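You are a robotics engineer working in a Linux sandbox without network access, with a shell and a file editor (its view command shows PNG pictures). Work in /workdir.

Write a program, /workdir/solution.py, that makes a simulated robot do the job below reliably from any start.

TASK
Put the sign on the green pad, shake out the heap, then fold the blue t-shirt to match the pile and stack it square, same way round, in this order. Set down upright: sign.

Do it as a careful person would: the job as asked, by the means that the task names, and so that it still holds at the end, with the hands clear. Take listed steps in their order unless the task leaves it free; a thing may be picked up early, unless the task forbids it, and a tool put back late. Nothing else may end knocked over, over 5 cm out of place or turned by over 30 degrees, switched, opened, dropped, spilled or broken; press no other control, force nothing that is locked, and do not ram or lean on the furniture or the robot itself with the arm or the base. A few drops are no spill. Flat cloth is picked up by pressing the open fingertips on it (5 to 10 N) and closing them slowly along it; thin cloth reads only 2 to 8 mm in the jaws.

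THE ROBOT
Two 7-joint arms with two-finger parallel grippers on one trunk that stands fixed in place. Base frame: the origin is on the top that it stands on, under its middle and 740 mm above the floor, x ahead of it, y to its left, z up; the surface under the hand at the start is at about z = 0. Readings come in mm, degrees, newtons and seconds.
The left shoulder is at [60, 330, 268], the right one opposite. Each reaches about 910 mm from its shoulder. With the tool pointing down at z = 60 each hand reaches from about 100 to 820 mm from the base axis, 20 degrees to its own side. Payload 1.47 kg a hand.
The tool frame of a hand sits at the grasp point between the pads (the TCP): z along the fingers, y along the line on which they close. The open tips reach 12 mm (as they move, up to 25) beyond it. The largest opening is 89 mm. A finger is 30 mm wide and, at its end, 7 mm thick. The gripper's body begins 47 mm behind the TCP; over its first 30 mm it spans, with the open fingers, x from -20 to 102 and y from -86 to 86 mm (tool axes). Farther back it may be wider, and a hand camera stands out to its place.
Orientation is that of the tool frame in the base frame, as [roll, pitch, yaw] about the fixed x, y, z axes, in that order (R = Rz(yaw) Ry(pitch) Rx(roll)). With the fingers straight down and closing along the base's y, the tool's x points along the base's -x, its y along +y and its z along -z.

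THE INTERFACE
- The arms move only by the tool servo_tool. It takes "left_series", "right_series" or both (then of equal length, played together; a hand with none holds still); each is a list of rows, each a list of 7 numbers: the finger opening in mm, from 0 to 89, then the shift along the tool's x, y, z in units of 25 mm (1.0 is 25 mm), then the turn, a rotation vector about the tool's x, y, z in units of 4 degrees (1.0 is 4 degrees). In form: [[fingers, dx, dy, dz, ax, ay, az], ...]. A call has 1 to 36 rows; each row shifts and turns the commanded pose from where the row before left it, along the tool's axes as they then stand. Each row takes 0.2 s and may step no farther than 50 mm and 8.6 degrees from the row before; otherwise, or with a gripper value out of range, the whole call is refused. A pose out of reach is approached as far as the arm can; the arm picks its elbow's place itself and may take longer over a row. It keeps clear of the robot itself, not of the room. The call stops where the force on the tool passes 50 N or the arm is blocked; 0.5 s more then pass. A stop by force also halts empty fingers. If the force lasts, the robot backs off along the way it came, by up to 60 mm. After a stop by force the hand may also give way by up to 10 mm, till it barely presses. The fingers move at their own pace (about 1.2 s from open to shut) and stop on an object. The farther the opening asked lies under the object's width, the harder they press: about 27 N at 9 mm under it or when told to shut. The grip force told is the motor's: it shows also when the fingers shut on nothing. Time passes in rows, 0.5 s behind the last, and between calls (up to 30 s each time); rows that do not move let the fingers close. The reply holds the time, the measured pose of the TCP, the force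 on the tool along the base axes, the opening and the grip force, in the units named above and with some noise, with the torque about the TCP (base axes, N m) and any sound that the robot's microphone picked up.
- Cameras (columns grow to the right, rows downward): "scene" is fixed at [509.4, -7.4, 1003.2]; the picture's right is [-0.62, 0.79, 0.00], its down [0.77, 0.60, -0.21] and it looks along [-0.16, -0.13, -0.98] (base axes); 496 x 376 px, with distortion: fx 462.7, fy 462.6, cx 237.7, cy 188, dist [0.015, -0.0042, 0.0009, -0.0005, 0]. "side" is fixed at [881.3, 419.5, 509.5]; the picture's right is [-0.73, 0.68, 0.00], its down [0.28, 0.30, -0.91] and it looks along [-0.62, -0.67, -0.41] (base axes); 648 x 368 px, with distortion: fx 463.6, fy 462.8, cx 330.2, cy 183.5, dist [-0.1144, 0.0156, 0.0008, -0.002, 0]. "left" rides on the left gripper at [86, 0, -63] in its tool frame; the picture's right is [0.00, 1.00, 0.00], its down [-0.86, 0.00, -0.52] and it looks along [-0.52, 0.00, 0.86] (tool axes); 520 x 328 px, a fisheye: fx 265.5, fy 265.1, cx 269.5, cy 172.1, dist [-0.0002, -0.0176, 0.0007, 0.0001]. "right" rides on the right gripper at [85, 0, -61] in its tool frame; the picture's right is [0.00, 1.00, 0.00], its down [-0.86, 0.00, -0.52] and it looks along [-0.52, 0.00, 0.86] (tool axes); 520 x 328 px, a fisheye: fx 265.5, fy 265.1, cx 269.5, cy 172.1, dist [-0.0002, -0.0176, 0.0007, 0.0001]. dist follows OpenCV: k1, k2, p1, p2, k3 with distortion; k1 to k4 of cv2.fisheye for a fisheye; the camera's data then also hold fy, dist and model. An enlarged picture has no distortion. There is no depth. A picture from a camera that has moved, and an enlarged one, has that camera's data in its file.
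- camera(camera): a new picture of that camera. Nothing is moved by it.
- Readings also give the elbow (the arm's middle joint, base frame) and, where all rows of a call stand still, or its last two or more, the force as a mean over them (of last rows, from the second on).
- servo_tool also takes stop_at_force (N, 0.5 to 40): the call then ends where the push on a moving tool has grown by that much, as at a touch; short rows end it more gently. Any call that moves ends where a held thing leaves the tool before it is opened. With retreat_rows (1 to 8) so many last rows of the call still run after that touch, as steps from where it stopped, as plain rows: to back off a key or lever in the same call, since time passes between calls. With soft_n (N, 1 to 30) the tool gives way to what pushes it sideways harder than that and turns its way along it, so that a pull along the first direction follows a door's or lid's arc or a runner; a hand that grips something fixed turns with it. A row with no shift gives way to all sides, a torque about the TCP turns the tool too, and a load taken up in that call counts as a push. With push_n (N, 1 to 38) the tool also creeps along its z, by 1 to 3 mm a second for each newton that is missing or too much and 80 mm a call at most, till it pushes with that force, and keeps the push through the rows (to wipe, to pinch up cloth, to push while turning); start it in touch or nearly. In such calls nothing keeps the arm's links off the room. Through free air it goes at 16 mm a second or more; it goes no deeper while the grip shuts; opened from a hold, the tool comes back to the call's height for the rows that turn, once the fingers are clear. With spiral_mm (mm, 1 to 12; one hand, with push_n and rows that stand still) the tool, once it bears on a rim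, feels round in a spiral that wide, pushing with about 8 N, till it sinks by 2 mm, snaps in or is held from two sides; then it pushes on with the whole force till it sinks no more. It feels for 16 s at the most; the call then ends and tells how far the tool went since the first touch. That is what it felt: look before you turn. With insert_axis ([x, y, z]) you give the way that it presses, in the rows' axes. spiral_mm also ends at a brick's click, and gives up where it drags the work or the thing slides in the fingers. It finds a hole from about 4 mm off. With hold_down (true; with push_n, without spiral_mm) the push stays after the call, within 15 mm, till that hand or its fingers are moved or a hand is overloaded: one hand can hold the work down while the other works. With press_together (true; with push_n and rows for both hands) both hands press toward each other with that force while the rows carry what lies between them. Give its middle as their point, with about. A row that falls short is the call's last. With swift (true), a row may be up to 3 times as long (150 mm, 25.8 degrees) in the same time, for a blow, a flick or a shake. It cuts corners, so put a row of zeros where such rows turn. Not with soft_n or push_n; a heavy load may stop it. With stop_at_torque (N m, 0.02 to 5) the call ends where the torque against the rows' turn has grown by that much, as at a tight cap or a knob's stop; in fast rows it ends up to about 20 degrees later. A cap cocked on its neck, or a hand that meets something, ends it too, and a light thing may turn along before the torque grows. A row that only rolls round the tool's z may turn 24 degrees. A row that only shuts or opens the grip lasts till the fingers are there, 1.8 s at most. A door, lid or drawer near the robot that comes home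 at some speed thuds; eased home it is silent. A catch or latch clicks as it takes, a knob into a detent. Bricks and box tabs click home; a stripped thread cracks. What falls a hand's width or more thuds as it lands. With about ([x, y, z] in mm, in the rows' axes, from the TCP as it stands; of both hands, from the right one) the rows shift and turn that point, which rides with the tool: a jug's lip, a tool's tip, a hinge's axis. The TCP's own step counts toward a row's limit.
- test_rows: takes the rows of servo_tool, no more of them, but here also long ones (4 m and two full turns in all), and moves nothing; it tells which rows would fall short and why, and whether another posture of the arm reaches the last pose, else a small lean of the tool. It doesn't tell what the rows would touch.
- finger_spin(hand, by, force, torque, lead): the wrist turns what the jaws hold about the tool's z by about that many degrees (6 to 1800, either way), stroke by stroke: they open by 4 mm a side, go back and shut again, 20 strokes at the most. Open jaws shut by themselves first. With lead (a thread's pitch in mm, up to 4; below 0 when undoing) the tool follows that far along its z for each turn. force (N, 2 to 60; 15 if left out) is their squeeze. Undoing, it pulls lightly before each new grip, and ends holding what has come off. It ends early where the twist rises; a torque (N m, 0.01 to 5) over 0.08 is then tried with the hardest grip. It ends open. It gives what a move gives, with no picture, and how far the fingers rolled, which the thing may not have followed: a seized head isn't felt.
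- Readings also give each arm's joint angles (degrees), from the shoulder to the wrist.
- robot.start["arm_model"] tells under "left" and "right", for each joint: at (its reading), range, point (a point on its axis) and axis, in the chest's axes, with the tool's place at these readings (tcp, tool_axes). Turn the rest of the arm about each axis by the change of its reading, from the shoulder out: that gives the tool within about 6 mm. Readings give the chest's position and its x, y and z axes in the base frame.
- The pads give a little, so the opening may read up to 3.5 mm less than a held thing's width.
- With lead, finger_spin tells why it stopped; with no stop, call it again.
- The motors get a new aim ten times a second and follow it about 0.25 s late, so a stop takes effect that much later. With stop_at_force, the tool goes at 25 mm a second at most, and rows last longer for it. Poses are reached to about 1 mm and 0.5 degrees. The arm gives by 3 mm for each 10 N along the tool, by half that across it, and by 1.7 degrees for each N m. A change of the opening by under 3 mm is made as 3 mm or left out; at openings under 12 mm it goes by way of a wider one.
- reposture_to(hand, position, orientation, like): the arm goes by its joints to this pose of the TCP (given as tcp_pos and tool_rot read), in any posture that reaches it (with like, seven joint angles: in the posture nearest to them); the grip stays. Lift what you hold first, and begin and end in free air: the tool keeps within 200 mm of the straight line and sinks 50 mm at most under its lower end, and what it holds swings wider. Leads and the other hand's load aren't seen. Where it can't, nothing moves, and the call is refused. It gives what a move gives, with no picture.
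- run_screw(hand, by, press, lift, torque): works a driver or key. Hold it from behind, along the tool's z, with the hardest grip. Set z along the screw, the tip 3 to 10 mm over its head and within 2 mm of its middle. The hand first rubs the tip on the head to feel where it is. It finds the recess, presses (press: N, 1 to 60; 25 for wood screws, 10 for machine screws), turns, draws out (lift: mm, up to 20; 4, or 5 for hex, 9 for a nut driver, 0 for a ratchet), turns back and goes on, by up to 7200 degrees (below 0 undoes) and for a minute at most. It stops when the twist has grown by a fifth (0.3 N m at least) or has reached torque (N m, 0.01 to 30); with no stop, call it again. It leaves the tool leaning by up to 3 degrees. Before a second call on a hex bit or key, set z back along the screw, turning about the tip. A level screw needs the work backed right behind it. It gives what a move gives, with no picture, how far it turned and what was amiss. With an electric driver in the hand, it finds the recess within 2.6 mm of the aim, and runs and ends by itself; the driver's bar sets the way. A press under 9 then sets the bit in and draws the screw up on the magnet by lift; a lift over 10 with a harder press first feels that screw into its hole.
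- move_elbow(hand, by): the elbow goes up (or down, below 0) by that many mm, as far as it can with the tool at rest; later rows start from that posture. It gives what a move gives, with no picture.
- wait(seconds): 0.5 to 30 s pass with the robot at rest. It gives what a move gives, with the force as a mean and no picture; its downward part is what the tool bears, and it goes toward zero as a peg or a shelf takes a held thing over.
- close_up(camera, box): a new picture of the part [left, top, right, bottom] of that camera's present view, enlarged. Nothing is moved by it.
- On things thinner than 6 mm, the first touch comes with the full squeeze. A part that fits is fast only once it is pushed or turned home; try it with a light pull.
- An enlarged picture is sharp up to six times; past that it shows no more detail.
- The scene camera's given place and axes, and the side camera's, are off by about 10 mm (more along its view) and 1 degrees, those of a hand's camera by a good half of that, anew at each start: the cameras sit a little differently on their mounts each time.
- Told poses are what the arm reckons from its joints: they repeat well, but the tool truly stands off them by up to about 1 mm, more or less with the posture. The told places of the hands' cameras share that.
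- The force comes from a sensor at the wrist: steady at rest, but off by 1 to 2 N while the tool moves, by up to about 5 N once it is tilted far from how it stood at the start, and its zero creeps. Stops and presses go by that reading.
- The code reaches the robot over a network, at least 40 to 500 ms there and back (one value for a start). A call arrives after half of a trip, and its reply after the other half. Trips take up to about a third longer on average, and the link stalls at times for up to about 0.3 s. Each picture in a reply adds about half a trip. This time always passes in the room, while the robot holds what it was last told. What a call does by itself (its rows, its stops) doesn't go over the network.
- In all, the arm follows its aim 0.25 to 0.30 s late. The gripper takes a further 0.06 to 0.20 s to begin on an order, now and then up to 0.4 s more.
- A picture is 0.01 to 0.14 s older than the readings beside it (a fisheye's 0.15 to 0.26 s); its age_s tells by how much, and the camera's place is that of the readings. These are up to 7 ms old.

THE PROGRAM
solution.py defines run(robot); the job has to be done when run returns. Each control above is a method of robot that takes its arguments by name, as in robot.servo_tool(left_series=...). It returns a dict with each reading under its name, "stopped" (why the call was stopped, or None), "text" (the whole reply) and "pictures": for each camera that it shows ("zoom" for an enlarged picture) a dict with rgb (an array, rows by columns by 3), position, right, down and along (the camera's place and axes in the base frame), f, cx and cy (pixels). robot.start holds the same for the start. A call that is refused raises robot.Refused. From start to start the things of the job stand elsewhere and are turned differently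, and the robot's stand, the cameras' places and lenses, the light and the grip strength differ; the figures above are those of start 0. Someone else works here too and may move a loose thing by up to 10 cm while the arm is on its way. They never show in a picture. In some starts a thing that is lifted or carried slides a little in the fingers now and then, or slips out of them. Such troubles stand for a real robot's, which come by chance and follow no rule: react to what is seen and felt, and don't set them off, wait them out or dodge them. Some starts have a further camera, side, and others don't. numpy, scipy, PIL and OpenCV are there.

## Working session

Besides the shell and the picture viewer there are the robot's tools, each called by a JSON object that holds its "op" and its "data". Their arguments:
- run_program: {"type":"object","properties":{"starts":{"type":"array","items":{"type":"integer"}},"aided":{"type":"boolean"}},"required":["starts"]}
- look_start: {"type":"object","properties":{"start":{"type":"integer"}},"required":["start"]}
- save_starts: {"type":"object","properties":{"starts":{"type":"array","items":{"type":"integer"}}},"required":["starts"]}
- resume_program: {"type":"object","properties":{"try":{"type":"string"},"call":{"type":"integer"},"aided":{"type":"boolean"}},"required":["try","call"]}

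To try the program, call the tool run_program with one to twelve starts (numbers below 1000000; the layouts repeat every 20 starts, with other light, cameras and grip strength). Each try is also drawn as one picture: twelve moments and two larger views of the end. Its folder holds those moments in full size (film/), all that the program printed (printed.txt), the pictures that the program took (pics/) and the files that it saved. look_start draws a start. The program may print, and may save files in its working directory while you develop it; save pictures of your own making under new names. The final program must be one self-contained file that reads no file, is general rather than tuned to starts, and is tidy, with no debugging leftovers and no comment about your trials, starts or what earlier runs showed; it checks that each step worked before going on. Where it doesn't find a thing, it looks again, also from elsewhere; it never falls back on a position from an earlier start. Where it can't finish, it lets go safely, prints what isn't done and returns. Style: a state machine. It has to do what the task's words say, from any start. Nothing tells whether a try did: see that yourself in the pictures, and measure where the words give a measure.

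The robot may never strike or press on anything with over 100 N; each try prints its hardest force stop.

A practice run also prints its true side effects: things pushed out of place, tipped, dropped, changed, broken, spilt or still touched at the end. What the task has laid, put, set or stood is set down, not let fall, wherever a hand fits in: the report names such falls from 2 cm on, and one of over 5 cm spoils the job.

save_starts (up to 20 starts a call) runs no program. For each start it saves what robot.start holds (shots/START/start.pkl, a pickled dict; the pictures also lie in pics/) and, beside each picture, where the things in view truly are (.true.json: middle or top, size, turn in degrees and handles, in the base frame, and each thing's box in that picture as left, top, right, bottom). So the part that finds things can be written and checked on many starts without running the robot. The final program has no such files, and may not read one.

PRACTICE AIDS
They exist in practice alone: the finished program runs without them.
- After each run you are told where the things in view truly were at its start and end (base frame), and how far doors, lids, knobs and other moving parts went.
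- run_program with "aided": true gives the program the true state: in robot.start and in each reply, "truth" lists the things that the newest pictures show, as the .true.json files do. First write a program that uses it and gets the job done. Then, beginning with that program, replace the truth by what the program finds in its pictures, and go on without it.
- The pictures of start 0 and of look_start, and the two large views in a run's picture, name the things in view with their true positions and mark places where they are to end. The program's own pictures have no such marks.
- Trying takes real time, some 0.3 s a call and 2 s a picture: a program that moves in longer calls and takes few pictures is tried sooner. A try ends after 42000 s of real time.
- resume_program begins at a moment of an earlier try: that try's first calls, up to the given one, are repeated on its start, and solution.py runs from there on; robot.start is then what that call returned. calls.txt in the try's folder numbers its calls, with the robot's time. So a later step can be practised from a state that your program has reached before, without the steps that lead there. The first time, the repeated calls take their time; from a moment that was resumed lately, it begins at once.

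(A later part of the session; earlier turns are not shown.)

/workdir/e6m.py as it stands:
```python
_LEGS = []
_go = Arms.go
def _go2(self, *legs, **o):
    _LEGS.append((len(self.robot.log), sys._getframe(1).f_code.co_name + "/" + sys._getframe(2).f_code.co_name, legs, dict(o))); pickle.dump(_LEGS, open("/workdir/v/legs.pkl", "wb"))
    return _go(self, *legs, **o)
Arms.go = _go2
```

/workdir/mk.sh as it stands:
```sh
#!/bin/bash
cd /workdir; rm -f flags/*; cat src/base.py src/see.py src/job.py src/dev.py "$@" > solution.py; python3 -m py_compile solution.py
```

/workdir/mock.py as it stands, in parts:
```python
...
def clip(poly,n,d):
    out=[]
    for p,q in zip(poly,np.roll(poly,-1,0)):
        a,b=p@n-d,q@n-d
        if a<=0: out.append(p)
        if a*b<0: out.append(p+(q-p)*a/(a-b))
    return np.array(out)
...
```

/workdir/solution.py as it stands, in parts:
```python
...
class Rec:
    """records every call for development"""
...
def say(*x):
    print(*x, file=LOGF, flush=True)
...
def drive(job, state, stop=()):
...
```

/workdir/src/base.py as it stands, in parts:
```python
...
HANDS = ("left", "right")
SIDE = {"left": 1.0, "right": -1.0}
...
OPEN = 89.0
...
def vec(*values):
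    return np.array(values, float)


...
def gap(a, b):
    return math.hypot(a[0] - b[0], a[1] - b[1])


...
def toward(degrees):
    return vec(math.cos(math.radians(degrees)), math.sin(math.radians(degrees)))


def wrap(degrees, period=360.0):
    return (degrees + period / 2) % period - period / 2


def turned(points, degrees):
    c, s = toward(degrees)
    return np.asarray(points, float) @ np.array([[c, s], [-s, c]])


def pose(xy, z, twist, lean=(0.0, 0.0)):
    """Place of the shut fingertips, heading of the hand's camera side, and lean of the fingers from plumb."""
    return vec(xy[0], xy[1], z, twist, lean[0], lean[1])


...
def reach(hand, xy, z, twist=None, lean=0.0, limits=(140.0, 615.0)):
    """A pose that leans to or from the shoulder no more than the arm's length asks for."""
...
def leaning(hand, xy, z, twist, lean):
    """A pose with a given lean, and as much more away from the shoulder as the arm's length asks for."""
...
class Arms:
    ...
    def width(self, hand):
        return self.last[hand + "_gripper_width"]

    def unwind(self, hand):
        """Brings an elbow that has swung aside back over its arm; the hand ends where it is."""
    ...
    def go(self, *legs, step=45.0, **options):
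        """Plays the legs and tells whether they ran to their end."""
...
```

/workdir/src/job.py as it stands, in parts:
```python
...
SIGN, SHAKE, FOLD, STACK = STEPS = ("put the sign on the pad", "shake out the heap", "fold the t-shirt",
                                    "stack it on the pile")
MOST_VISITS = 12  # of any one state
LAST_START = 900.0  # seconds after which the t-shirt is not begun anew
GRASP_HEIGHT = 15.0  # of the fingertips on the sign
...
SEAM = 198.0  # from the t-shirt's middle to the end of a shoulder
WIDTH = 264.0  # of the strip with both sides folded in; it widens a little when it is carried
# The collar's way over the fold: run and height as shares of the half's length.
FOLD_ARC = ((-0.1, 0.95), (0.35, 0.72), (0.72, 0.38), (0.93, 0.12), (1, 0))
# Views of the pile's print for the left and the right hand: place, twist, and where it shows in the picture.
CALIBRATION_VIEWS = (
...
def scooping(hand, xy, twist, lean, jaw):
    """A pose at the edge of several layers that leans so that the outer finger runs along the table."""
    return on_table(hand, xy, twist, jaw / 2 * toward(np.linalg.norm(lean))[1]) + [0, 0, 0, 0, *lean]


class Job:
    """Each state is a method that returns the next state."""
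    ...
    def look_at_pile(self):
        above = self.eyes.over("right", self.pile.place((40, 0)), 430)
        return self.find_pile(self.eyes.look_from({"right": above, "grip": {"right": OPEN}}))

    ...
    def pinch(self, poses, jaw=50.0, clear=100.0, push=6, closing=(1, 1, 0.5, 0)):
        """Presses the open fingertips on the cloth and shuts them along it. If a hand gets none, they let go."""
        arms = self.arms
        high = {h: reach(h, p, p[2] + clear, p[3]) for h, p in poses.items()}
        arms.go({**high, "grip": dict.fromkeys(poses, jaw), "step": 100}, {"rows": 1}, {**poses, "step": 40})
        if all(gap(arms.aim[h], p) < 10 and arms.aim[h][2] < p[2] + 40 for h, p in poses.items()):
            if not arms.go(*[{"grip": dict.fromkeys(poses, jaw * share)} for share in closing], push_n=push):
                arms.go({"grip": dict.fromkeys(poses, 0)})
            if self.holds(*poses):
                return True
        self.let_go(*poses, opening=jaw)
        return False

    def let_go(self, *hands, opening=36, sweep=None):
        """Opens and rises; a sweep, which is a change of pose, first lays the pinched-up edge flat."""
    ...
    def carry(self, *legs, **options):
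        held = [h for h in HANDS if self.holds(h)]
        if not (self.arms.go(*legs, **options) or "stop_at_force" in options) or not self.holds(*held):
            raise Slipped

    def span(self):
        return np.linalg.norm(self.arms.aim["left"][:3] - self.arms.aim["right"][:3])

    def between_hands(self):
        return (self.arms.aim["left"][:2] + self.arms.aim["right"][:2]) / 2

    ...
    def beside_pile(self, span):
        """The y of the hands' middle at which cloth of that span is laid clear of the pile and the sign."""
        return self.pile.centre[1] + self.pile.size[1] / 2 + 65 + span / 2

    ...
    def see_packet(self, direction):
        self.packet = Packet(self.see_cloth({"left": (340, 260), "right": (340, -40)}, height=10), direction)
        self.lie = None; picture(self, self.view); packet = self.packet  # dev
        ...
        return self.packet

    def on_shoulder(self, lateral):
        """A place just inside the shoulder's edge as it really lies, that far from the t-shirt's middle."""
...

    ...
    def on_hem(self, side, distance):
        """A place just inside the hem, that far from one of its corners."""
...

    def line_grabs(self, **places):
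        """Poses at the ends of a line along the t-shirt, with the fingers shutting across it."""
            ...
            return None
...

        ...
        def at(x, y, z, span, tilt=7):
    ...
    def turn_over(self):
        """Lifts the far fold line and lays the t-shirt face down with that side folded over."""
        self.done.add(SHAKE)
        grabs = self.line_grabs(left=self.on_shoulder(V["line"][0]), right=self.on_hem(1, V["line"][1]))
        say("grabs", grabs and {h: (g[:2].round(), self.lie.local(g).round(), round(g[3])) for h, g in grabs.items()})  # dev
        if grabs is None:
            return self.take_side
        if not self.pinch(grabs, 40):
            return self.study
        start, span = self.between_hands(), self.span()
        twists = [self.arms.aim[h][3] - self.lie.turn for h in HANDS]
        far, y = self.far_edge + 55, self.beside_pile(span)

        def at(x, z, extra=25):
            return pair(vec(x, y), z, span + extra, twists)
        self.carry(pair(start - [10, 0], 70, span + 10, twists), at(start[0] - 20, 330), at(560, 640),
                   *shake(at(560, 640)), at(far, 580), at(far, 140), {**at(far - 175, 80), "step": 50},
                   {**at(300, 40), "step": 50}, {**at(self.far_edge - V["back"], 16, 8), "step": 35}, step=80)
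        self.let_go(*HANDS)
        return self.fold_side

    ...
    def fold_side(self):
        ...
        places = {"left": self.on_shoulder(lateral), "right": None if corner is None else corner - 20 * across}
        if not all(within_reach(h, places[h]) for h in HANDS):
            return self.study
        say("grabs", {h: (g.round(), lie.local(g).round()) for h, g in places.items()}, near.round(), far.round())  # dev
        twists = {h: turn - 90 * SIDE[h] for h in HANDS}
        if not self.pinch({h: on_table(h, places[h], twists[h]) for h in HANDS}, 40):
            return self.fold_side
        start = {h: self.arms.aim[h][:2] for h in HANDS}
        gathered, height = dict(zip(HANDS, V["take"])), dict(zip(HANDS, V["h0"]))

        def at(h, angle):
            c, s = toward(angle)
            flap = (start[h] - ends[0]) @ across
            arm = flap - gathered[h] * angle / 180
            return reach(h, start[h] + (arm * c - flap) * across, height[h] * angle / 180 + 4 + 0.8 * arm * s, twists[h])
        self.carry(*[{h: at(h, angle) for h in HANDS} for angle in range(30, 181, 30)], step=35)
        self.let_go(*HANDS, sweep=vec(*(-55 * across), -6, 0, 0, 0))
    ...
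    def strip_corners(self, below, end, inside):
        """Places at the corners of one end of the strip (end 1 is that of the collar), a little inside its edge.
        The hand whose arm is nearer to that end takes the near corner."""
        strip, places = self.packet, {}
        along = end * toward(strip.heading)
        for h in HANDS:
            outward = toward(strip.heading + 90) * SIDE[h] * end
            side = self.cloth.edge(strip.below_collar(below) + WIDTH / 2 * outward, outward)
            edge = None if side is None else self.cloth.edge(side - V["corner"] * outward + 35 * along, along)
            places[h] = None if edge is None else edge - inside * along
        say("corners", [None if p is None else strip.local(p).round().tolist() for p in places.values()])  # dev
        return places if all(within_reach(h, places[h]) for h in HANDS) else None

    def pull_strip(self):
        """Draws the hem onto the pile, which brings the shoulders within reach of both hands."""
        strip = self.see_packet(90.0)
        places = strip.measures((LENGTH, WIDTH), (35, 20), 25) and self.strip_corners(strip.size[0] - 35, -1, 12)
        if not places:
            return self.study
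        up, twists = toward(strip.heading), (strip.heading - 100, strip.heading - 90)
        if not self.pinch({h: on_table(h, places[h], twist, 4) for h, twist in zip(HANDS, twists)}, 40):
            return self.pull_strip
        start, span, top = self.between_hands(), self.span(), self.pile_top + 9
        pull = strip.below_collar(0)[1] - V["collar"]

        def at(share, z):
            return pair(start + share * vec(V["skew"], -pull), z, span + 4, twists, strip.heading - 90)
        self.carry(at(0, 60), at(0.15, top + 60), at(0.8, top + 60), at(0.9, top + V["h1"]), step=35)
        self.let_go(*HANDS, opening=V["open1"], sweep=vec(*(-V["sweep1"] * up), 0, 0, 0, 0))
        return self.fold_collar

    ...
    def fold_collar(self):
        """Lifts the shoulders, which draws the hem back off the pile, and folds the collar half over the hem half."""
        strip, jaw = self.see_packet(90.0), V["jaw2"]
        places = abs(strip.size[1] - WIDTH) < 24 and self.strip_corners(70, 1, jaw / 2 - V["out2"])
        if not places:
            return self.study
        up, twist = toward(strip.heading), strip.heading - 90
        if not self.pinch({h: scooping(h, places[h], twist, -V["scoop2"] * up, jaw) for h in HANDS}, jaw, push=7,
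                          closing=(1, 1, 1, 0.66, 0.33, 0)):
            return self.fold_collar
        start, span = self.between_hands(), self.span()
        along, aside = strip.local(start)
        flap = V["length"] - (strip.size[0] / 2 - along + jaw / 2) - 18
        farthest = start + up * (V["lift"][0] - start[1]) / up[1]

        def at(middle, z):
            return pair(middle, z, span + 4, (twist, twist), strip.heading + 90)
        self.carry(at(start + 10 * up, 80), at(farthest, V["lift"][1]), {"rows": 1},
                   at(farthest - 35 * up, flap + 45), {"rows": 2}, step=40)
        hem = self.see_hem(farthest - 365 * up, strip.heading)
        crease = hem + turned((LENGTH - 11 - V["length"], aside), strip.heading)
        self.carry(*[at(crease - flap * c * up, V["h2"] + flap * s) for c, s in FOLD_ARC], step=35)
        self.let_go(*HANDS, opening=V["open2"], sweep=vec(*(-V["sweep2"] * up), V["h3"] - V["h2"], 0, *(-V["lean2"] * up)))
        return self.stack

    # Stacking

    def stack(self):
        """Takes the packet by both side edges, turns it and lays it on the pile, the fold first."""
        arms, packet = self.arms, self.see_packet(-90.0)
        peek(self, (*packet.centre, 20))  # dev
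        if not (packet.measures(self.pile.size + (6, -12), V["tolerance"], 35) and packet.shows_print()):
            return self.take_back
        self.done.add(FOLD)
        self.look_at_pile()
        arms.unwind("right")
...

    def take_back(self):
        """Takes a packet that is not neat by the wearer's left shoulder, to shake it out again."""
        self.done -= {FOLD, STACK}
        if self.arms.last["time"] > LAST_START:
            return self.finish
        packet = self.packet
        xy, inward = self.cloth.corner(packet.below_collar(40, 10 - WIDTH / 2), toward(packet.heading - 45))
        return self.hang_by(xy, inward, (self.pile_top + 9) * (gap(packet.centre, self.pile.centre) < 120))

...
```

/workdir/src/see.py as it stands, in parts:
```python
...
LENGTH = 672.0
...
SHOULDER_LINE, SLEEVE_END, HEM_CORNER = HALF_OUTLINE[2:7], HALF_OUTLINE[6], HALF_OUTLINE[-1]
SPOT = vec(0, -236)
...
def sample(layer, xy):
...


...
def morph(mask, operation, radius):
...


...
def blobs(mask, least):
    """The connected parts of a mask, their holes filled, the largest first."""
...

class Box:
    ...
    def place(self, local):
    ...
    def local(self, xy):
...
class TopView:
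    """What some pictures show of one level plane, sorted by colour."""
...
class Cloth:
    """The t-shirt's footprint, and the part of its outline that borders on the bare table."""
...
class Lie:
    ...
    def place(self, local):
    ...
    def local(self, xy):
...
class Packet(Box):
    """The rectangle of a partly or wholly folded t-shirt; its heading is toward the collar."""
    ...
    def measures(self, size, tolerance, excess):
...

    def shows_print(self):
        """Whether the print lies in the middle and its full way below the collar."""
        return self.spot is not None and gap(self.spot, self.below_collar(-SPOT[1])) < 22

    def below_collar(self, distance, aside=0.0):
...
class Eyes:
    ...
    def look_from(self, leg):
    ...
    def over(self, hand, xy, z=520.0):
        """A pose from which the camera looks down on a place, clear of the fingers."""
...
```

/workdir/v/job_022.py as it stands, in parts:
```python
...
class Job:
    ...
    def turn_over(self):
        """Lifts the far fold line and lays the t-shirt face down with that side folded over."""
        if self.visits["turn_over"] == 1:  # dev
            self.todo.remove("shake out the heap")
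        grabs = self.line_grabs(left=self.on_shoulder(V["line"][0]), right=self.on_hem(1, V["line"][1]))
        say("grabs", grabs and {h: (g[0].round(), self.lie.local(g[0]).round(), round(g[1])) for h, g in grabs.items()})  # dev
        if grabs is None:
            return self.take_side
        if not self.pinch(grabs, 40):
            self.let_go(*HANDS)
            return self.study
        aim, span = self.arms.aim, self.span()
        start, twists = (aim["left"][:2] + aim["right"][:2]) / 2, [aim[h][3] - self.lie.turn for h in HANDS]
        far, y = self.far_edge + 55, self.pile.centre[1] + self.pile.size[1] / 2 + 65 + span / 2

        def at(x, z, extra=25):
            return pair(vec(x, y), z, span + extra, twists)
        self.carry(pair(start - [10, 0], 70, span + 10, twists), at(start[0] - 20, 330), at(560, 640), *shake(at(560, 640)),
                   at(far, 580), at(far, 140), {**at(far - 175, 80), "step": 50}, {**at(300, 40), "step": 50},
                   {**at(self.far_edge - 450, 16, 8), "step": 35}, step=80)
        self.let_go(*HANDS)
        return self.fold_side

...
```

View /workdir/v/a.jpg

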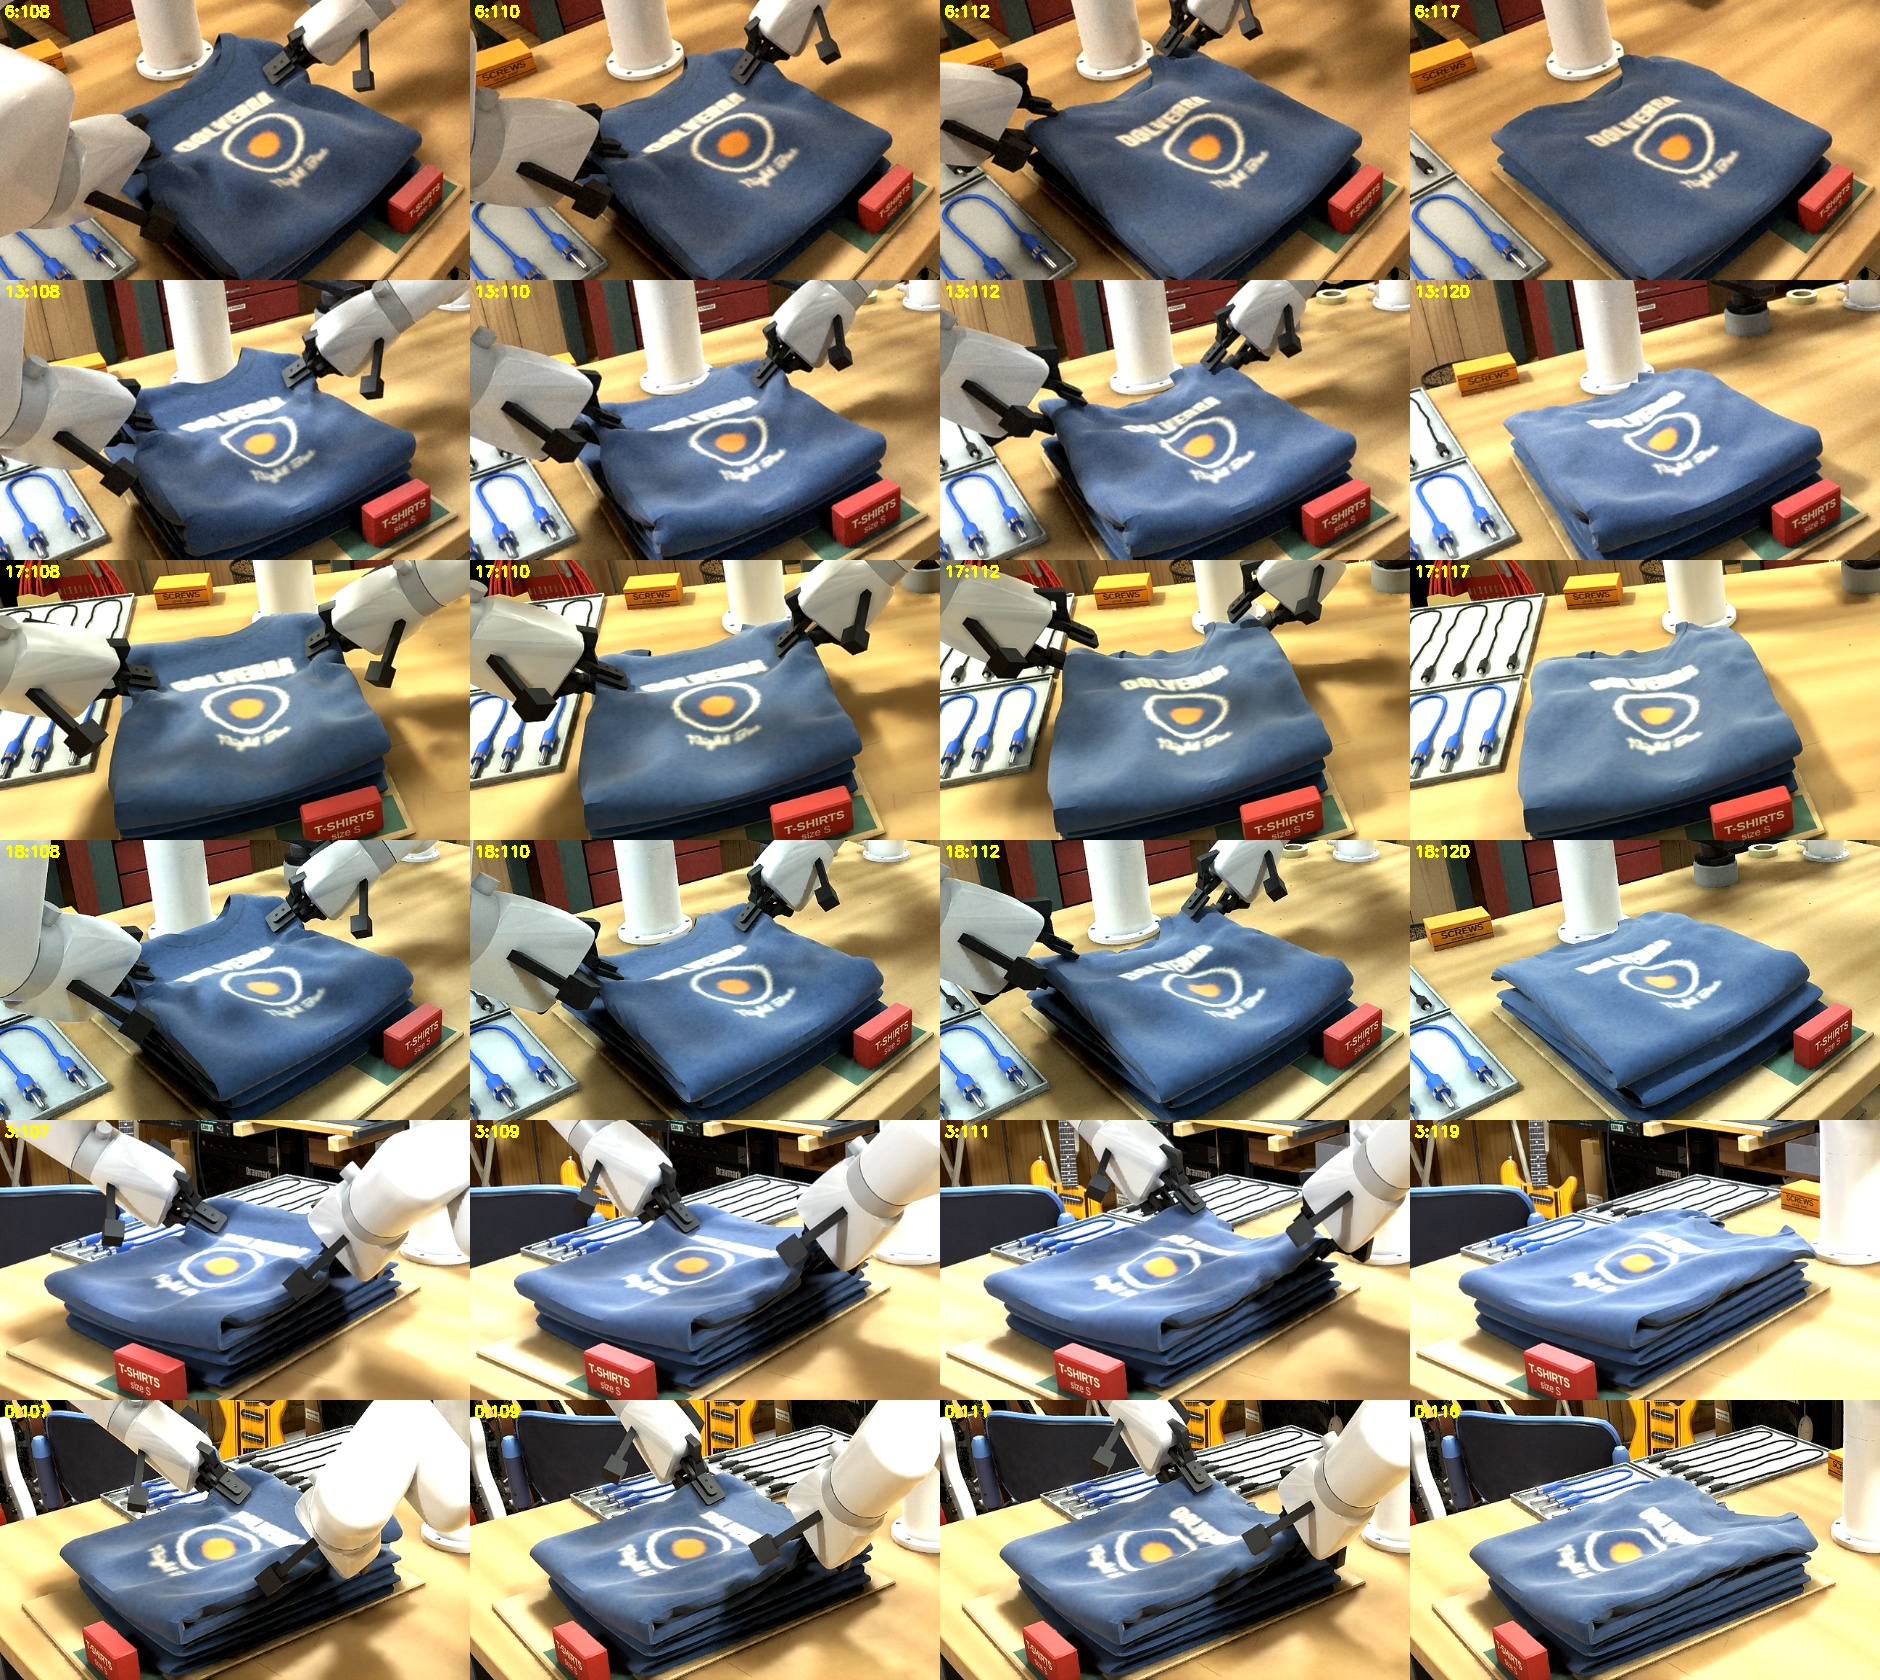

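```bash
cd /workdir; cp src/job.py v/job_027b.py; python3 - <<'E'
s=open('src/job.py').read()
def rep(a,b):
    global s
    assert s.count(a)==1,(s.count(a),a)
    s=s.replace(a,b)
rep("LAST_START = 900.0","LAST_START = 780.0")
rep("""WIDTH = 264.0  # of the strip with both sides folded in; it widens a little when it is carried
""","""WIDTH = 264.0  # of the strip with both sides folded in; it widens a little when it is carried
COLLAR_HALF = 399.0  # the strip's length above the cross fold, with what the fold's roll takes up
SPOT_TO_TOP = 9.0  # from the pile's print, which lies in a hollow, up to its highest point
""")
rep("""# Views of the pile's print""","""# The packet's way down onto the pile: run that is left, height, and pitch that keeps the collar in the air.
LAY_ARC = ((64, 115, 22), (18, 66, 30), (6, 40, 32), (0, 27, 30))
# Views of the pile's print""")
# pinch: gentle last part
rep("""        arms.go({**high, "grip": dict.fromkeys(poses, jaw), "step": 100}, {"rows": 1}, {**poses, "step": 40})
""","""        near = {h: p + [0, 0, 18, 0, 0, 0] for h, p in poses.items()}
        arms.go({**high, "grip": dict.fromkeys(poses, jaw), "step": 100}, {"rows": 1}, {**near, "step": 42},
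                {**poses, "step": 9.5})
""")
# turn_over
rep("""self.line_grabs(left=self.on_shoulder(V["line"][0]), right=self.on_hem(1, V["line"][1]))""",
    """self.line_grabs(left=self.on_shoulder(WIDTH / 2 + 10), right=self.on_hem(1, HEM_CORNER[0] - WIDTH / 2))""")
rep("far, y = self.far_edge + 55, self.beside_pile(span)\n\n        def at(x, z, extra=25)","far, y = self.far_edge + 55, self.beside_pile(span) + 18\n\n        def at(x, z, extra=25)")
rep('self.far_edge - V["back"]','self.far_edge - 450')
rep("""gathered, height = dict(zip(HANDS, V["take"])), dict(zip(HANDS, V["h0"]))""","""gathered, height = {"left": 70, "right": 27}, {"left": 19, "right": 17}""")
rep('V["corner"] * outward','34 * outward')
rep("""        places = strip.measures((LENGTH, WIDTH), (35, 20), 25) and self.strip_corners(strip.size[0] - 35, -1, 12)
""","""        room = self.pile.local(strip.below_collar(strip.size[0]))[1] - self.pile.size[1] / 2
        places = strip.measures((LENGTH, WIDTH), (35, 20), 25) and \\
            self.strip_corners(strip.size[0] - 35, -1, max(12, 54 - room))
""")
rep("""        start, span, top = self.between_hands(), self.span(), self.pile_top + 9
        pull = strip.below_collar(0)[1] - V["collar"]
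""","""        start, span, top = self.between_hands(), self.span(), self.pile_top + SPOT_TO_TOP
        pull = vec(12, 245 - strip.below_collar(0)[1])
""")
rep('start + share * vec(V["skew"], -pull)','start + share * pull')
rep('top + V["h1"]','top + 28')
rep("""self.let_go(*HANDS, opening=V["open1"], sweep=vec(*(-V["sweep1"] * up), 0, 0, 0, 0))""","""self.let_go(*HANDS, sweep=vec(*(-30 * up), 0, 0, 0, 0))""")
rep('self.see_packet(90.0), V["jaw2"]','self.see_packet(90.0), 66')
rep('jaw / 2 - V["out2"]','jaw / 2 - 5')
rep('-V["scoop2"] * up','-10 * up')
rep('flap = V["length"] - (','flap = COLLAR_HALF - (')
rep('V["lift"][0]','325'); rep('V["lift"][1]','420')
rep('LENGTH - 11 - V["length"]','LENGTH - 11 - COLLAR_HALF')
rep('V["h2"] + flap * s','22 + flap * s')
rep("""        self.let_go(*HANDS, opening=V["open2"], sweep=vec(*(-V["sweep2"] * up), V["h3"] - V["h2"], 0, *(-V["lean2"] * up)))
        return self.stack
""","""        self.let_go(*HANDS, opening=40, sweep=vec(*(-100 * up), -1, 0, *(-30 * up)))
        return self.check_fold

    def check_fold(self):
        \"\"\"The packet has to be a rectangle of the pile's size, with the print where it belongs.\"\"\"
        packet = self.see_packet(-90.0)
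        if not (packet.measures(self.pile.size + (11, -16), (18, 16), 20) and packet.shows_print(-SPOT[1] - 8)):
            return self.take_back
        self.done.add(FOLD)
        return self.stack
""")
a=s.index("    def stack(self):"); b=s.index("    def take_back(self):")
s=s[:a]+'''    def by_edges(self, middle, direction, z, inward, pitch=0.0):
        """Poses of both hands at the side edges of a packet whose fold lies in a given direction from its collar."""
        across = toward(direction + 90)
        return {h: leaning(h, middle + SIDE[h] * self.span() / 2 * across, z, direction,
                           -pitch * toward(direction) - SIDE[h] * inward * across) for h in HANDS}

    def over_pile(self, along, aside, z, pitch=0.0, inward=48):
        pile = self.pile
        return self.by_edges(pile.place((along, aside)), pile.heading, self.pile_top + SPOT_TO_TOP + z, inward, pitch)

    def collar_on_pile(self):
        """Where along the pile the collar is laid; it is drawn out from there."""
        return 7 - self.packet.size[0] / 2

    def stack(self):
        """Takes the packet by both side edges, just below its hem, turns it and lays it on the pile, the fold first."""
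        arms, packet, jaw = self.arms, self.packet, 78
        self.look_at_pile()
        arms.unwind("right")
        direction, depth = packet.heading + 180, np.clip(2 * packet.size[0] - LENGTH + 48, 108, 136)
        outward = {h: SIDE[h] * toward(direction + 90) for h in HANDS}
        places = {h: packet.below_collar(depth) + (packet.size[1] / 2 - 28) * outward[h] for h in HANDS}
        if not self.pinch({h: scooping(h, places[h], direction, -11 * outward[h], jaw) for h in HANDS}, jaw, push=8,
                          closing=(1, 1, 1, 0.75, 0.5, 0.5, 0.25, 0.25, 0)):
            return self.check_fold
        start, hanging = self.between_hands(), packet.size[0] - depth
        aside, high = -packet.local(start)[1], self.pile_top + SPOT_TO_TOP + hanging + 60
        touch, end = packet.size[0] / 2 - 22, self.collar_on_pile() + depth
        self.carry(self.by_edges(start, direction, 70, 12),
                   self.by_edges(start + 90 * toward(direction), direction, high, 15), step=40)
        self.carry(self.by_edges(self.pile.place((0, 190)), 0.4 * direction + 0.6 * self.pile.heading, high + 10, 20),
                   self.over_pile(touch - 40, aside, hanging + 60, inward=45),
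                   {**self.over_pile(touch, aside, hanging + 25, inward=45), "step": 20}, {"rows": 5})
        first, *rest = [self.over_pile(end + run, aside, z, pitch) for run, z, pitch in LAY_ARC]
        self.carry(self.over_pile(touch, aside, hanging - 20, inward=45), first,
                   *[{**leg, "step": 20} for leg in rest], step=35)
        self.carry(self.over_pile(end, aside, 22, 10), step=8)
        return self.smooth

    def loosened(self):
        """A leg that opens the jaws just enough to free the layers in them."""
        return {"grip": {h: min(2.2 * self.arms.width(h) + 13, 56) for h in HANDS}, "rows": 3}

    def smooth(self):
        """Slides the open jaws along the edges to the shoulders, draws these taut and leaves to both sides."""
        arms, aside = self.arms, self.pile.local(self.between_hands())[1]
        shoulders = self.collar_on_pile() + 62
        arms.go(self.loosened(), self.over_pile(shoulders, aside, 26, 10), step=15)
        arms.go({"grip": dict.fromkeys(HANDS, 0)})
        arms.go(self.over_pile(shoulders - 16, aside, 26, 20), self.over_pile(shoulders - 16, aside, 18), step=8)
        out = {h: turned((-4, 45 * SIDE[h]), self.pile.heading) for h in HANDS}
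        arms.go(self.loosened(), {**{h: arms.aim[h] + vec(*out[h], 4, 0, 0, 0) for h in HANDS}, "step": 12},
                {h: arms.aim[h] + vec(*out[h] * 1.3, 80, 0, 0, 0) for h in HANDS})
        return self.check_stack

    def check_stack(self):
        """The pile with the t-shirt on it has to show the pile's outline. The print tells where the fold lies."""
        pile, folded = self.pile, self.packet
        above = self.eyes.over("right", pile.place((-40, 0)), 500)
        self.arms.go({"left": reach("left", (330, -100), 300, -120)},
                     {"left": pose((330, 200), 400, -20), "grip": {"right": OPEN}}, step=100)
        view = TopView(self.eyes.look_from({"right": above}), self.pile_top + 22)
        masks = [m for m in blobs(morph(view.blue, cv2.MORPH_OPEN, 4), 6e4) if sample(m, pile.centre)[0]]
        if not masks:
            return self.check_stack
        self.cloth = Cloth(view, masks[0])
        packet = self.packet = Packet(self.cloth, pile.heading + 180)
        offsets = np.abs(pile.local(packet.centre)) + np.abs(packet.size - pile.size) / 2
        say("stack", self.pile.local(packet.centre).round(), packet.size.round(), round(wrap(packet.heading - self.pile.heading - 180), 1), round(packet.excess), "spot", None if self.cloth.spot is None else (packet.local(self.cloth.spot) - [packet.size[0] / 2, 0]).round(), offsets.round())  # dev
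        if not (packet.measures(pile.size + (4, -4), 25, 15) and offsets.max() < 25 and
                packet.shows_print(-SPOT[1] - 16) and folded.spot is not None and
                abs(pile.local(packet.spot)[0] + folded.spot_to_fold() - pile.size[0] / 2) < 26):
            return self.take_back
        self.done |= {FOLD, STACK}
        return self.check_sign

'''+s[b:]
rep("(self.pile_top + 9) * (gap","(self.pile_top + SPOT_TO_TOP) * (gap")
assert 'V[' not in s, [l for l in s.split('\n') if 'V[' in l]
open('src/job.py','w').write(s)
s=open('src/see.py').read()
rep('''    def shows_print(self):
        """Whether the print lies in the middle and its full way below the collar."""
        return self.spot is not None and gap(self.spot, self.below_collar(-SPOT[1])) < 22
''','''    def shows_print(self, distance):
        """Whether the print's spot lies in the middle and that far below the collar."""
        return self.spot is not None and gap(self.spot, self.below_collar(distance)) < 20

    def spot_to_fold(self):
        return self.local(self.spot)[0] + self.size[0] / 2
''')
open('src/see.py','w').write(s)
E
cat > final.sh <<'E'
#!/bin/bash
cd /workdir; cat src/base.py src/see.py src/job.py | grep -v '# dev$' > solution.py; python3 -m py_compile solution.py
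E
chmod +x final.sh
cat > e8.py <<'E'
V = {}
@guarded
def run(robot):
    robot = Rec(robot, 10600)
    job = Job(robot)
    drive(job, job.survey)
E
cp v/legs13.pkl v/old13.pkl; ./mk.sh e8.py e6m.py; python3 mock.py 13; grep -E "==|reach|packet|stack \[|SLIP|Error" /tmp/m/start13/log.txt | tail -14 | cut -c1-170; python3 - <<'E'
import pickle,numpy as np
for n,nm,legs,o in pickle.load(open('/workdir/v/legs.pkl','rb')):
    if 78<=n<=82 or n>=95:
        print(n,nm,o)
        for l in legs: print('     ',{k:(np.round(v).astype(int).tolist() if k in('left','right') else v) for k,v in l.items()})
E
```

```text
Not done: shake out the heap; fold the t-shirt; stack it on the pile
mock end t 784 true fix {'left': [0.82, -1.39, 0.43, 0.28, 5.27, 1.54], 'right': [0.82, 0.01, -0.23, 2.32, 1.73, -1.43]}
   unwind right right reach 684 [ 300. -894.  420.]  [73.0, -45.0, -43.0, 130.0, -29.0, 87.0, -138.0]
 #303 _go2 real 79 t=732.1  left reach 661 [ 232. -594.  184.] left reach 661 [ 232. -594.  184.] left reach 666 [ 232. -594.  143.] left reach 672 [ 232. -594.  103.] le
 #304 _go2 real 79 t=735.8  left reach 694 [ 232. -594.    4.] left reach 694 [ 232. -594.    4.] left reach 694 [ 232. -594.    4.] left reach 694 [ 232. -594.    4.]  |
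== draw_out 11
 #305 _go2 real 79 t=741.1  left reach 679 [ 232. -594.   66.] left reach 668 [ 232. -594.  127.] left reach 661 [ 232. -594.  188.] left reach 658 [ 232. -594.  250.] ri
== take_end 11
== spread 11
 #311 _go2 real 79 t=760.8  right reach 671 [ 443. -231. 1075.] right reach 724 [ 430. -188. 1166.] right reach 724 [ 430. -188. 1166.] right reach 724 [ 430. -188. 1166.
 #312 _go2 real 79 t=765.5  left reach 641 [450. 787. 680.] left reach 643 [450. 792. 680.] left reach 645 [450. 796. 680.]  | l [450, 796, 680, -80, 34, 34] F[0.0, 0.1, 
 #313 _go2 real 79 t=771.8  left reach 645 [450. 796. 680.] left reach 647 [ 565. 1102.  161.] left reach 676 [ 609. 1101.  120.] left reach 681 [ 611. 1099.   88.] left 
 #314 _go2 real 79 t=773.7  left reach 694 [ 614. 1096.   25.] left reach 694 [ 614. 1096.   25.] left reach 694 [ 614. 1096.   25.] left reach 683 [ 614. 1096.   70.] le
== take_shoulder 11
== study 12
== finish 1
78 pinch/pull_strip {}
      {'left': [442, -220, 108, -11, 0, 0], 'right': [249, -219, 108, -1, 0, 0], 'grip': {'left': 40, 'right': 40}, 'step': 100}
      {'rows': 1}
      {'left': [442, -220, 26, -11, 0, 0], 'right': [249, -219, 26, -1, 0, 0], 'step': 42}
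      {'left': [442, -220, 8, -11, 0, 0], 'right': [249, -219, 8, -1, 0, 0], 'step': 9.5}
79 pinch/pull_strip {'push_n': 6}
      {'grip': {'left': 40, 'right': 40}}
      {'grip': {'left': 40, 'right': 40}}
      {'grip': {'left': 20.0, 'right': 20.0}}
      {'grip': {'left': 0, 'right': 0}}
80 carry/pull_strip {'step': 35}
      {'left': [444, -221, 60, -11, 0, 0], 'right': [247, -218, 60, -1, 0, 0]}
      {'left': [446, -250, 106, -11, 2, -3], 'right': [249, -246, 106, -1, 0, 0]}
      {'left': [454, -373, 106, -11, 14, -24], 'right': [257, -369, 106, -1, 0, 0]}
      {'left': [455, -392, 74, -11, 15, -28], 'right': [258, -388, 74, -1, 0, 0]}
81 let_go/pull_strip {}
      {'grip': {'left': 36, 'right': 36}, 'rows': 3}
      {'left': [455, -395, 74, -11, 15, -28], 'right': [258, -391, 74, -1, 0, 0], 'step': 22}
      {'left': [454, -422, 74, -11, 15, -28], 'right': [257, -418, 74, -1, 0, 0], 'step': 22}
      {'left': [454, -422, 164, -11, 20, -37], 'right': [257, -418, 164, -1, 0, 0]}
82 look_from/look_down {}
      {'left': [379, 250, 520, -14, 14, -4], 'right': [310, -71, 520, 46, 17, 17], 'step': 110}
      {'rows': 2}
95 hang_by/take_back {}
      {'right': [300, -423, 420, -20, 0, 0], 'step': 110}
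96 pinch/hang_by {}
      {'left': [241, -123, 184, 32, 0, 0], 'grip': {'left': 50.0}, 'step': 100}
      {'rows': 1}
      {'left': [241, -123, 22, 32, 0, 0], 'step': 42}
      {'left': [241, -123, 4, 32, 0, 0], 'step': 9.5}
97 pinch/hang_by {'push_n': 6}
      {'grip': {'left': 50.0}}
      {'grip': {'left': 50.0}}
      {'grip': {'left': 25.0}}
      {'grip': {'left': 0.0}}
98 carry/draw_out {}
      {'left': [241, -123, 250, 32, 0, 0], 'step': 80}
      {'left': [420, 60, 1020, -130, 93, -70], 'right': [330, -400, 420, -10, 0, 0], 'step': 100}
      {'rows': 1}
      {'left': [420, 60, 890, -130, 93, -70], 'step': 140}
      {'left': [420, 60, 1020, -130, 93, -70], 'step': 140}
      {'left': [420, 60, 890, -130, 93, -70], 'step': 140}
      {'left': [420, 60, 1020, -130, 93, -70], 'step': 140}
      {'rows': 2}
99 carry/draw_out {'step': 80}
      {'left': [420, -180, 800, -130, 46, -65]}
      {'left': [420, -130, 690, -130, 33, -43]}
      {'left': [420, 460, 350, -80, 0, 0]}
100 look_from/look_down {}
      {'right': [389, -10, 440, 44, 17, 17], 'step': 110}
      {'rows': 2}
102 pinch/take_end {}
      {'right': [560, -620, 104, 54, 0, 0], 'grip': {'right': 50.0}, 'step': 100}
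      {'rows': 1}
      {'right': [560, -620, 22, 54, 0, 0], 'step': 42}
      {'right': [560, -620, 4, 54, 0, 0], 'step': 9.5}
103 pinch/take_end {'push_n': 6}
      {'grip': {'right': 50.0}}
      {'grip': {'right': 50.0}}
      {'grip': {'right': 25.0}}
      {'grip': {'right': 0.0}}
104 carry/spread {'step': 110}
      {'left': [420, 460, 350, -80, 0, 0], 'right': [560, -620, 250, 54, 0, 0]}
      {'left': [430, 408, 134, -80, 8, -44], 'right': [430, -188, 1166, 54, 112, 43]}
      {'rows': 1}
      {'right': [430, -188, 1036, 54, 112, 43], 'step': 140}
      {'right': [430, -188, 1166, 54, 112, 43], 'step': 140}
      {'right': [430, -188, 1036, 54, 112, 43], 'step': 140}
      {'right': [430, -188, 1166, 54, 112, 43], 'step': 140}
      {'rows': 2}
      {'left': [450, 711, 680, -80, 34, 34], 'right': [450, -491, 680, 54, 35, -15]}
105 carry/stretch {'step': 4.5, 'stop_at_force': 3}
      {'left': [450, 796, 680, -80, 34, 34], 'right': [450, -576, 680, 54, 35, -15]}
106 carry/spread {'step': 70}
      {'rows': 1}
      {'left': [450, 794, 550, -80, 35, 41], 'right': [450, -574, 550, 54, 34, -21], 'step': 140}
      {'left': [450, 794, 680, -80, 35, 41], 'right': [450, -574, 680, 54, 34, -21], 'step': 140}
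      {'left': [450, 794, 550, -80, 35, 41], 'right': [450, -574, 550, 54, 34, -21], 'step': 140}
      {'left': [450, 794, 680, -80, 35, 41], 'right': [450, -574, 680, 54, 34, -21], 'step': 140}
      {'rows': 2}
      {'left': [205, 1109, 540, -80, 11, 61], 'right': [205, -250, 540, 54, 0, 0]}
      {'left': [200, 1109, 480, -80, 10, 53], 'right': [200, -250, 480, 54, 0, 0]}
      {'left': [300, 1109, 405, -80, 15, 48], 'right': [300, -250, 405, 54, 0, 0]}
      {'left': [609, 1101, 120, -80, 38, 54], 'right': [609, -242, 120, 54, 0, 0]}
      {'left': [614, 1096, 25, -80, 35, 49], 'right': [614, -238, 25, 54, 0, 0], 'step': 45}
107 let_go/spread {}
      {'grip': {'left': 36}, 'rows': 3}
      {'left': [614, 1096, 115, -80, 39, 53]}
108 look_from/look_down {}
      {'left': [317, 140, 480, -37, 17, -12], 'step': 110}
      {'rows': 2}
110 look_from/look_down {}
      {'left': [324, 135, 480, -36, 7, -5], 'step': 110}
      {'rows': 2}
112 look_from/look_down {}
      {'left': [366, 96, 480, -37, 19, -15], 'step': 110}
      {'rows': 2}
114 let_go/take_shoulder {}
      {'grip': {'right': 36}, 'rows': 3}
      {'right': [614, -238, 115, 54, 0, 0]}
115 look_from/look_down {}
      {'left': [374, 265, 520, -12, 22, -4], 'right': [367, -68, 520, 40, 18, 16], 'step': 110}
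      {'rows': 2}
118 hang_by/take_tip {}
      {'right': [300, -894, 420, -20, 0, 0], 'step': 110}
119 pinch/hang_by {}
      {'left': [232, -594, 184, -20, 13, -69], 'grip': {'left': 50.0}, 'step': 100}
      {'rows': 1}
      {'left': [232, -594, 22, -20, 11, -57], 'step': 42}
      {'left': [232, -594, 4, -20, 11, -57], 'step': 9.5}
120 pinch/hang_by {'push_n': 6}
      {'grip': {'left': 50.0}}
      {'grip': {'left': 50.0}}
      {'grip': {'left': 25.0}}
      {'grip': {'left': 0.0}}
121 carry/draw_out {}
      {'left': [232, -594, 250, -20, 14, -73], 'step': 80}
      {'left': [420, 60, 1020, -130, 93, -70], 'right': [330, -400, 420, -10, 0, 0], 'step': 100}
      {'rows': 1}
      {'left': [420, 60, 890, -130, 93, -70], 'step': 140}
      {'left': [420, 60, 1020, -130, 93, -70], 'step': 140}
      {'left': [420, 60, 890, -130, 93, -70], 'step': 140}
      {'left': [420, 60, 1020, -130, 93, -70], 'step': 140}
      {'rows': 2}
122 carry/draw_out {'step': 80}
      {'left': [420, -180, 800, -130, 46, -65]}
      {'left': [420, -130, 690, -130, 33, -43]}
      {'left': [420, 460, 350, -80, 0, 0]}
123 look_from/look_down {}
      {'right': [389, -10, 440, 44, 17, 17], 'step': 110}
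      {'rows': 2}
125 pinch/take_end {}
      {'right': [560, -620, 104, 54, 0, 0], 'grip': {'right': 50.0}, 'step': 100}
      {'rows': 1}
      {'right': [560, -620, 22, 54, 0, 0], 'step': 42}
      {'right': [560, -620, 4, 54, 0, 0], 'step': 9.5}
126 pinch/take_end {'push_n': 6}
      {'grip': {'right': 50.0}}
      {'grip': {'right': 50.0}}
      {'grip': {'right': 25.0}}
      {'grip': {'right': 0.0}}
127 carry/spread {'step': 110}
      {'left': [420, 460, 350, -80, 0, 0], 'right': [560, -620, 250, 54, 0, 0]}
      {'left': [430, 408, 134, -80, 8, -44], 'right': [430, -188, 1166, 54, 112, 43]}
      {'rows': 1}
      {'right': [430, -188, 1036, 54, 112, 43], 'step': 140}
      {'right': [430, -188, 1166, 54, 112, 43], 'step': 140}
      {'right': [430, -188, 1036, 54, 112, 43], 'step': 140}
      {'right': [430, -188, 1166, 54, 112, 43], 'step': 140}
      {'rows': 2}
      {'left': [450, 711, 680, -80, 34, 34], 'right': [450, -491, 680, 54, 35, -15]}
128 carry/stretch {'step': 4.5, 'stop_at_force': 3}
      {'left': [450, 796, 680, -80, 34, 34], 'right': [450, -576, 680, 54, 35, -15]}
129 carry/spread {'step': 70}
      {'rows': 1}
      {'left': [450, 794, 550, -80, 35, 41], 'right': [450, -574, 550, 54, 34, -21], 'step': 140}
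      {'left': [450, 794, 680, -80, 35, 41], 'right': [450, -574, 680, 54, 34, -21], 'step': 140}
      {'left': [450, 794, 550, -80, 35, 41], 'right': [450, -574, 550, 54, 34, -21], 'step': 140}
      {'left': [450, 794, 680, -80, 35, 41], 'right': [450, -574, 680, 54, 34, -21], 'step': 140}
      {'rows': 2}
      {'left': [205, 1109, 540, -80, 11, 61], 'right': [205, -250, 540, 54, 0, 0]}
      {'left': [200, 1109, 480, -80, 10, 53], 'right': [200, -250, 480, 54, 0, 0]}
      {'left': [300, 1109, 405, -80, 15, 48], 'right': [300, -250, 405, 54, 0, 0]}
      {'left': [609, 1101, 120, -80, 38, 54], 'right': [609, -242, 120, 54, 0, 0]}
      {'left': [614, 1096, 25, -80, 35, 49], 'right': [614, -238, 25, 54, 0, 0], 'step': 45}
130 let_go/spread {}
      {'grip': {'left': 36}, 'rows': 3}
      {'left': [614, 1096, 115, -80, 39, 53]}
131 look_from/look_down {}
      {'left': [317, 140, 480, -37, 17, -12], 'step': 110}
      {'rows': 2}
133 look_from/look_down {}
      {'left': [324, 135, 480, -36, 7, -5], 'step': 110}
      {'rows': 2}
135 look_from/look_down {}
      {'left': [366, 96, 480, -37, 19, -15], 'step': 110}
      {'rows': 2}
137 let_go/take_shoulder {}
      {'grip': {'right': 36}, 'rows': 3}
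      {'right': [614, -238, 115, 54, 0, 0]}
138 look_from/look_down {}
      {'left': [374, 265, 520, -12, 22, -4], 'right': [367, -68, 520, 40, 18, 16], 'step': 110}
      {'rows': 2}
141 hang_by/take_tip {}
      {'right': [300, -894, 420, -20, 0, 0], 'step': 110}
142 pinch/hang_by {}
      {'left': [232, -594, 184, -19, 13, -69], 'grip': {'left': 50.0}, 'step': 100}
      {'rows': 1}
      {'left': [232, -594, 22, -19, 11, -57], 'step': 42}
      {'left': [232, -594, 4, -19, 11, -57], 'step': 9.5}
143 pinch/hang_by {'push_n': 6}
      {'grip': {'left': 50.0}}
      {'grip': {'left': 50.0}}
      {'grip': {'left': 25.0}}
      {'grip': {'left': 0.0}}
144 carry/draw_out {}
      {'left': [232, -594, 250, -19, 14, -73], 'step': 80}
      {'left': [420, 60, 1020, -130, 93, -70], 'right': [330, -400, 420, -10, 0, 0], 'step': 100}
      {'rows': 1}
      {'left': [420, 60, 890, -130, 93, -70], 'step': 140}
      {'left': [420, 60, 1020, -130, 93, -70], 'step': 140}
      {'left': [420, 60, 890, -130, 93, -70], 'step': 140}
      {'left': [420, 60, 1020, -130, 93, -70], 'step': 140}
      {'rows': 2}
145 carry/draw_out {'step': 80}
      {'left': [420, -180, 800, -130, 46, -65]}
      {'left': [420, -130, 690, -130, 33, -43]}
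      {'left': [420, 460, 350, -80, 0, 0]}
146 look_from/look_down {}
      {'right': [389, -10, 440, 44, 17, 17], 'step': 110}
      {'rows': 2}
148 pinch/take_end {}
      {'right': [560, -620, 104, 54, 0, 0], 'grip': {'right': 50.0}, 'step': 100}
      {'rows': 1}
      {'right': [560, -620, 22, 54, 0, 0], 'step': 42}
      {'right': [560, -620, 4, 54, 0, 0], 'step': 9.5}
149 pinch/take_end {'push_n': 6}
      {'grip': {'right': 50.0}}
      {'grip': {'right': 50.0}}
      {'grip': {'right': 25.0}}
      {'grip': {'right': 0.0}}
150 carry/spread {'step': 110}
      {'left': [420, 460, 350, -80, 0, 0], 'right': [560, -620, 250, 54, 0, 0]}
      {'left': [430, 408, 134, -80, 8, -44], 'right': [430, -188, 1166, 54, 112, 43]}
      {'rows': 1}
      {'right': [430, -188, 1036, 54, 112, 43], 'step': 140}
      {'right': [430, -188, 1166, 54, 112, 43], 'step': 140}
      {'right': [430, -188, 1036, 54, 112, 43], 'step': 140}
      {'right': [430, -188, 1166, 54, 112, 43], 'step': 140}
      {'rows': 2}
      {'left': [450, 711, 680, -80, 34, 34], 'right': [450, -491, 680, 54, 35, -15]}
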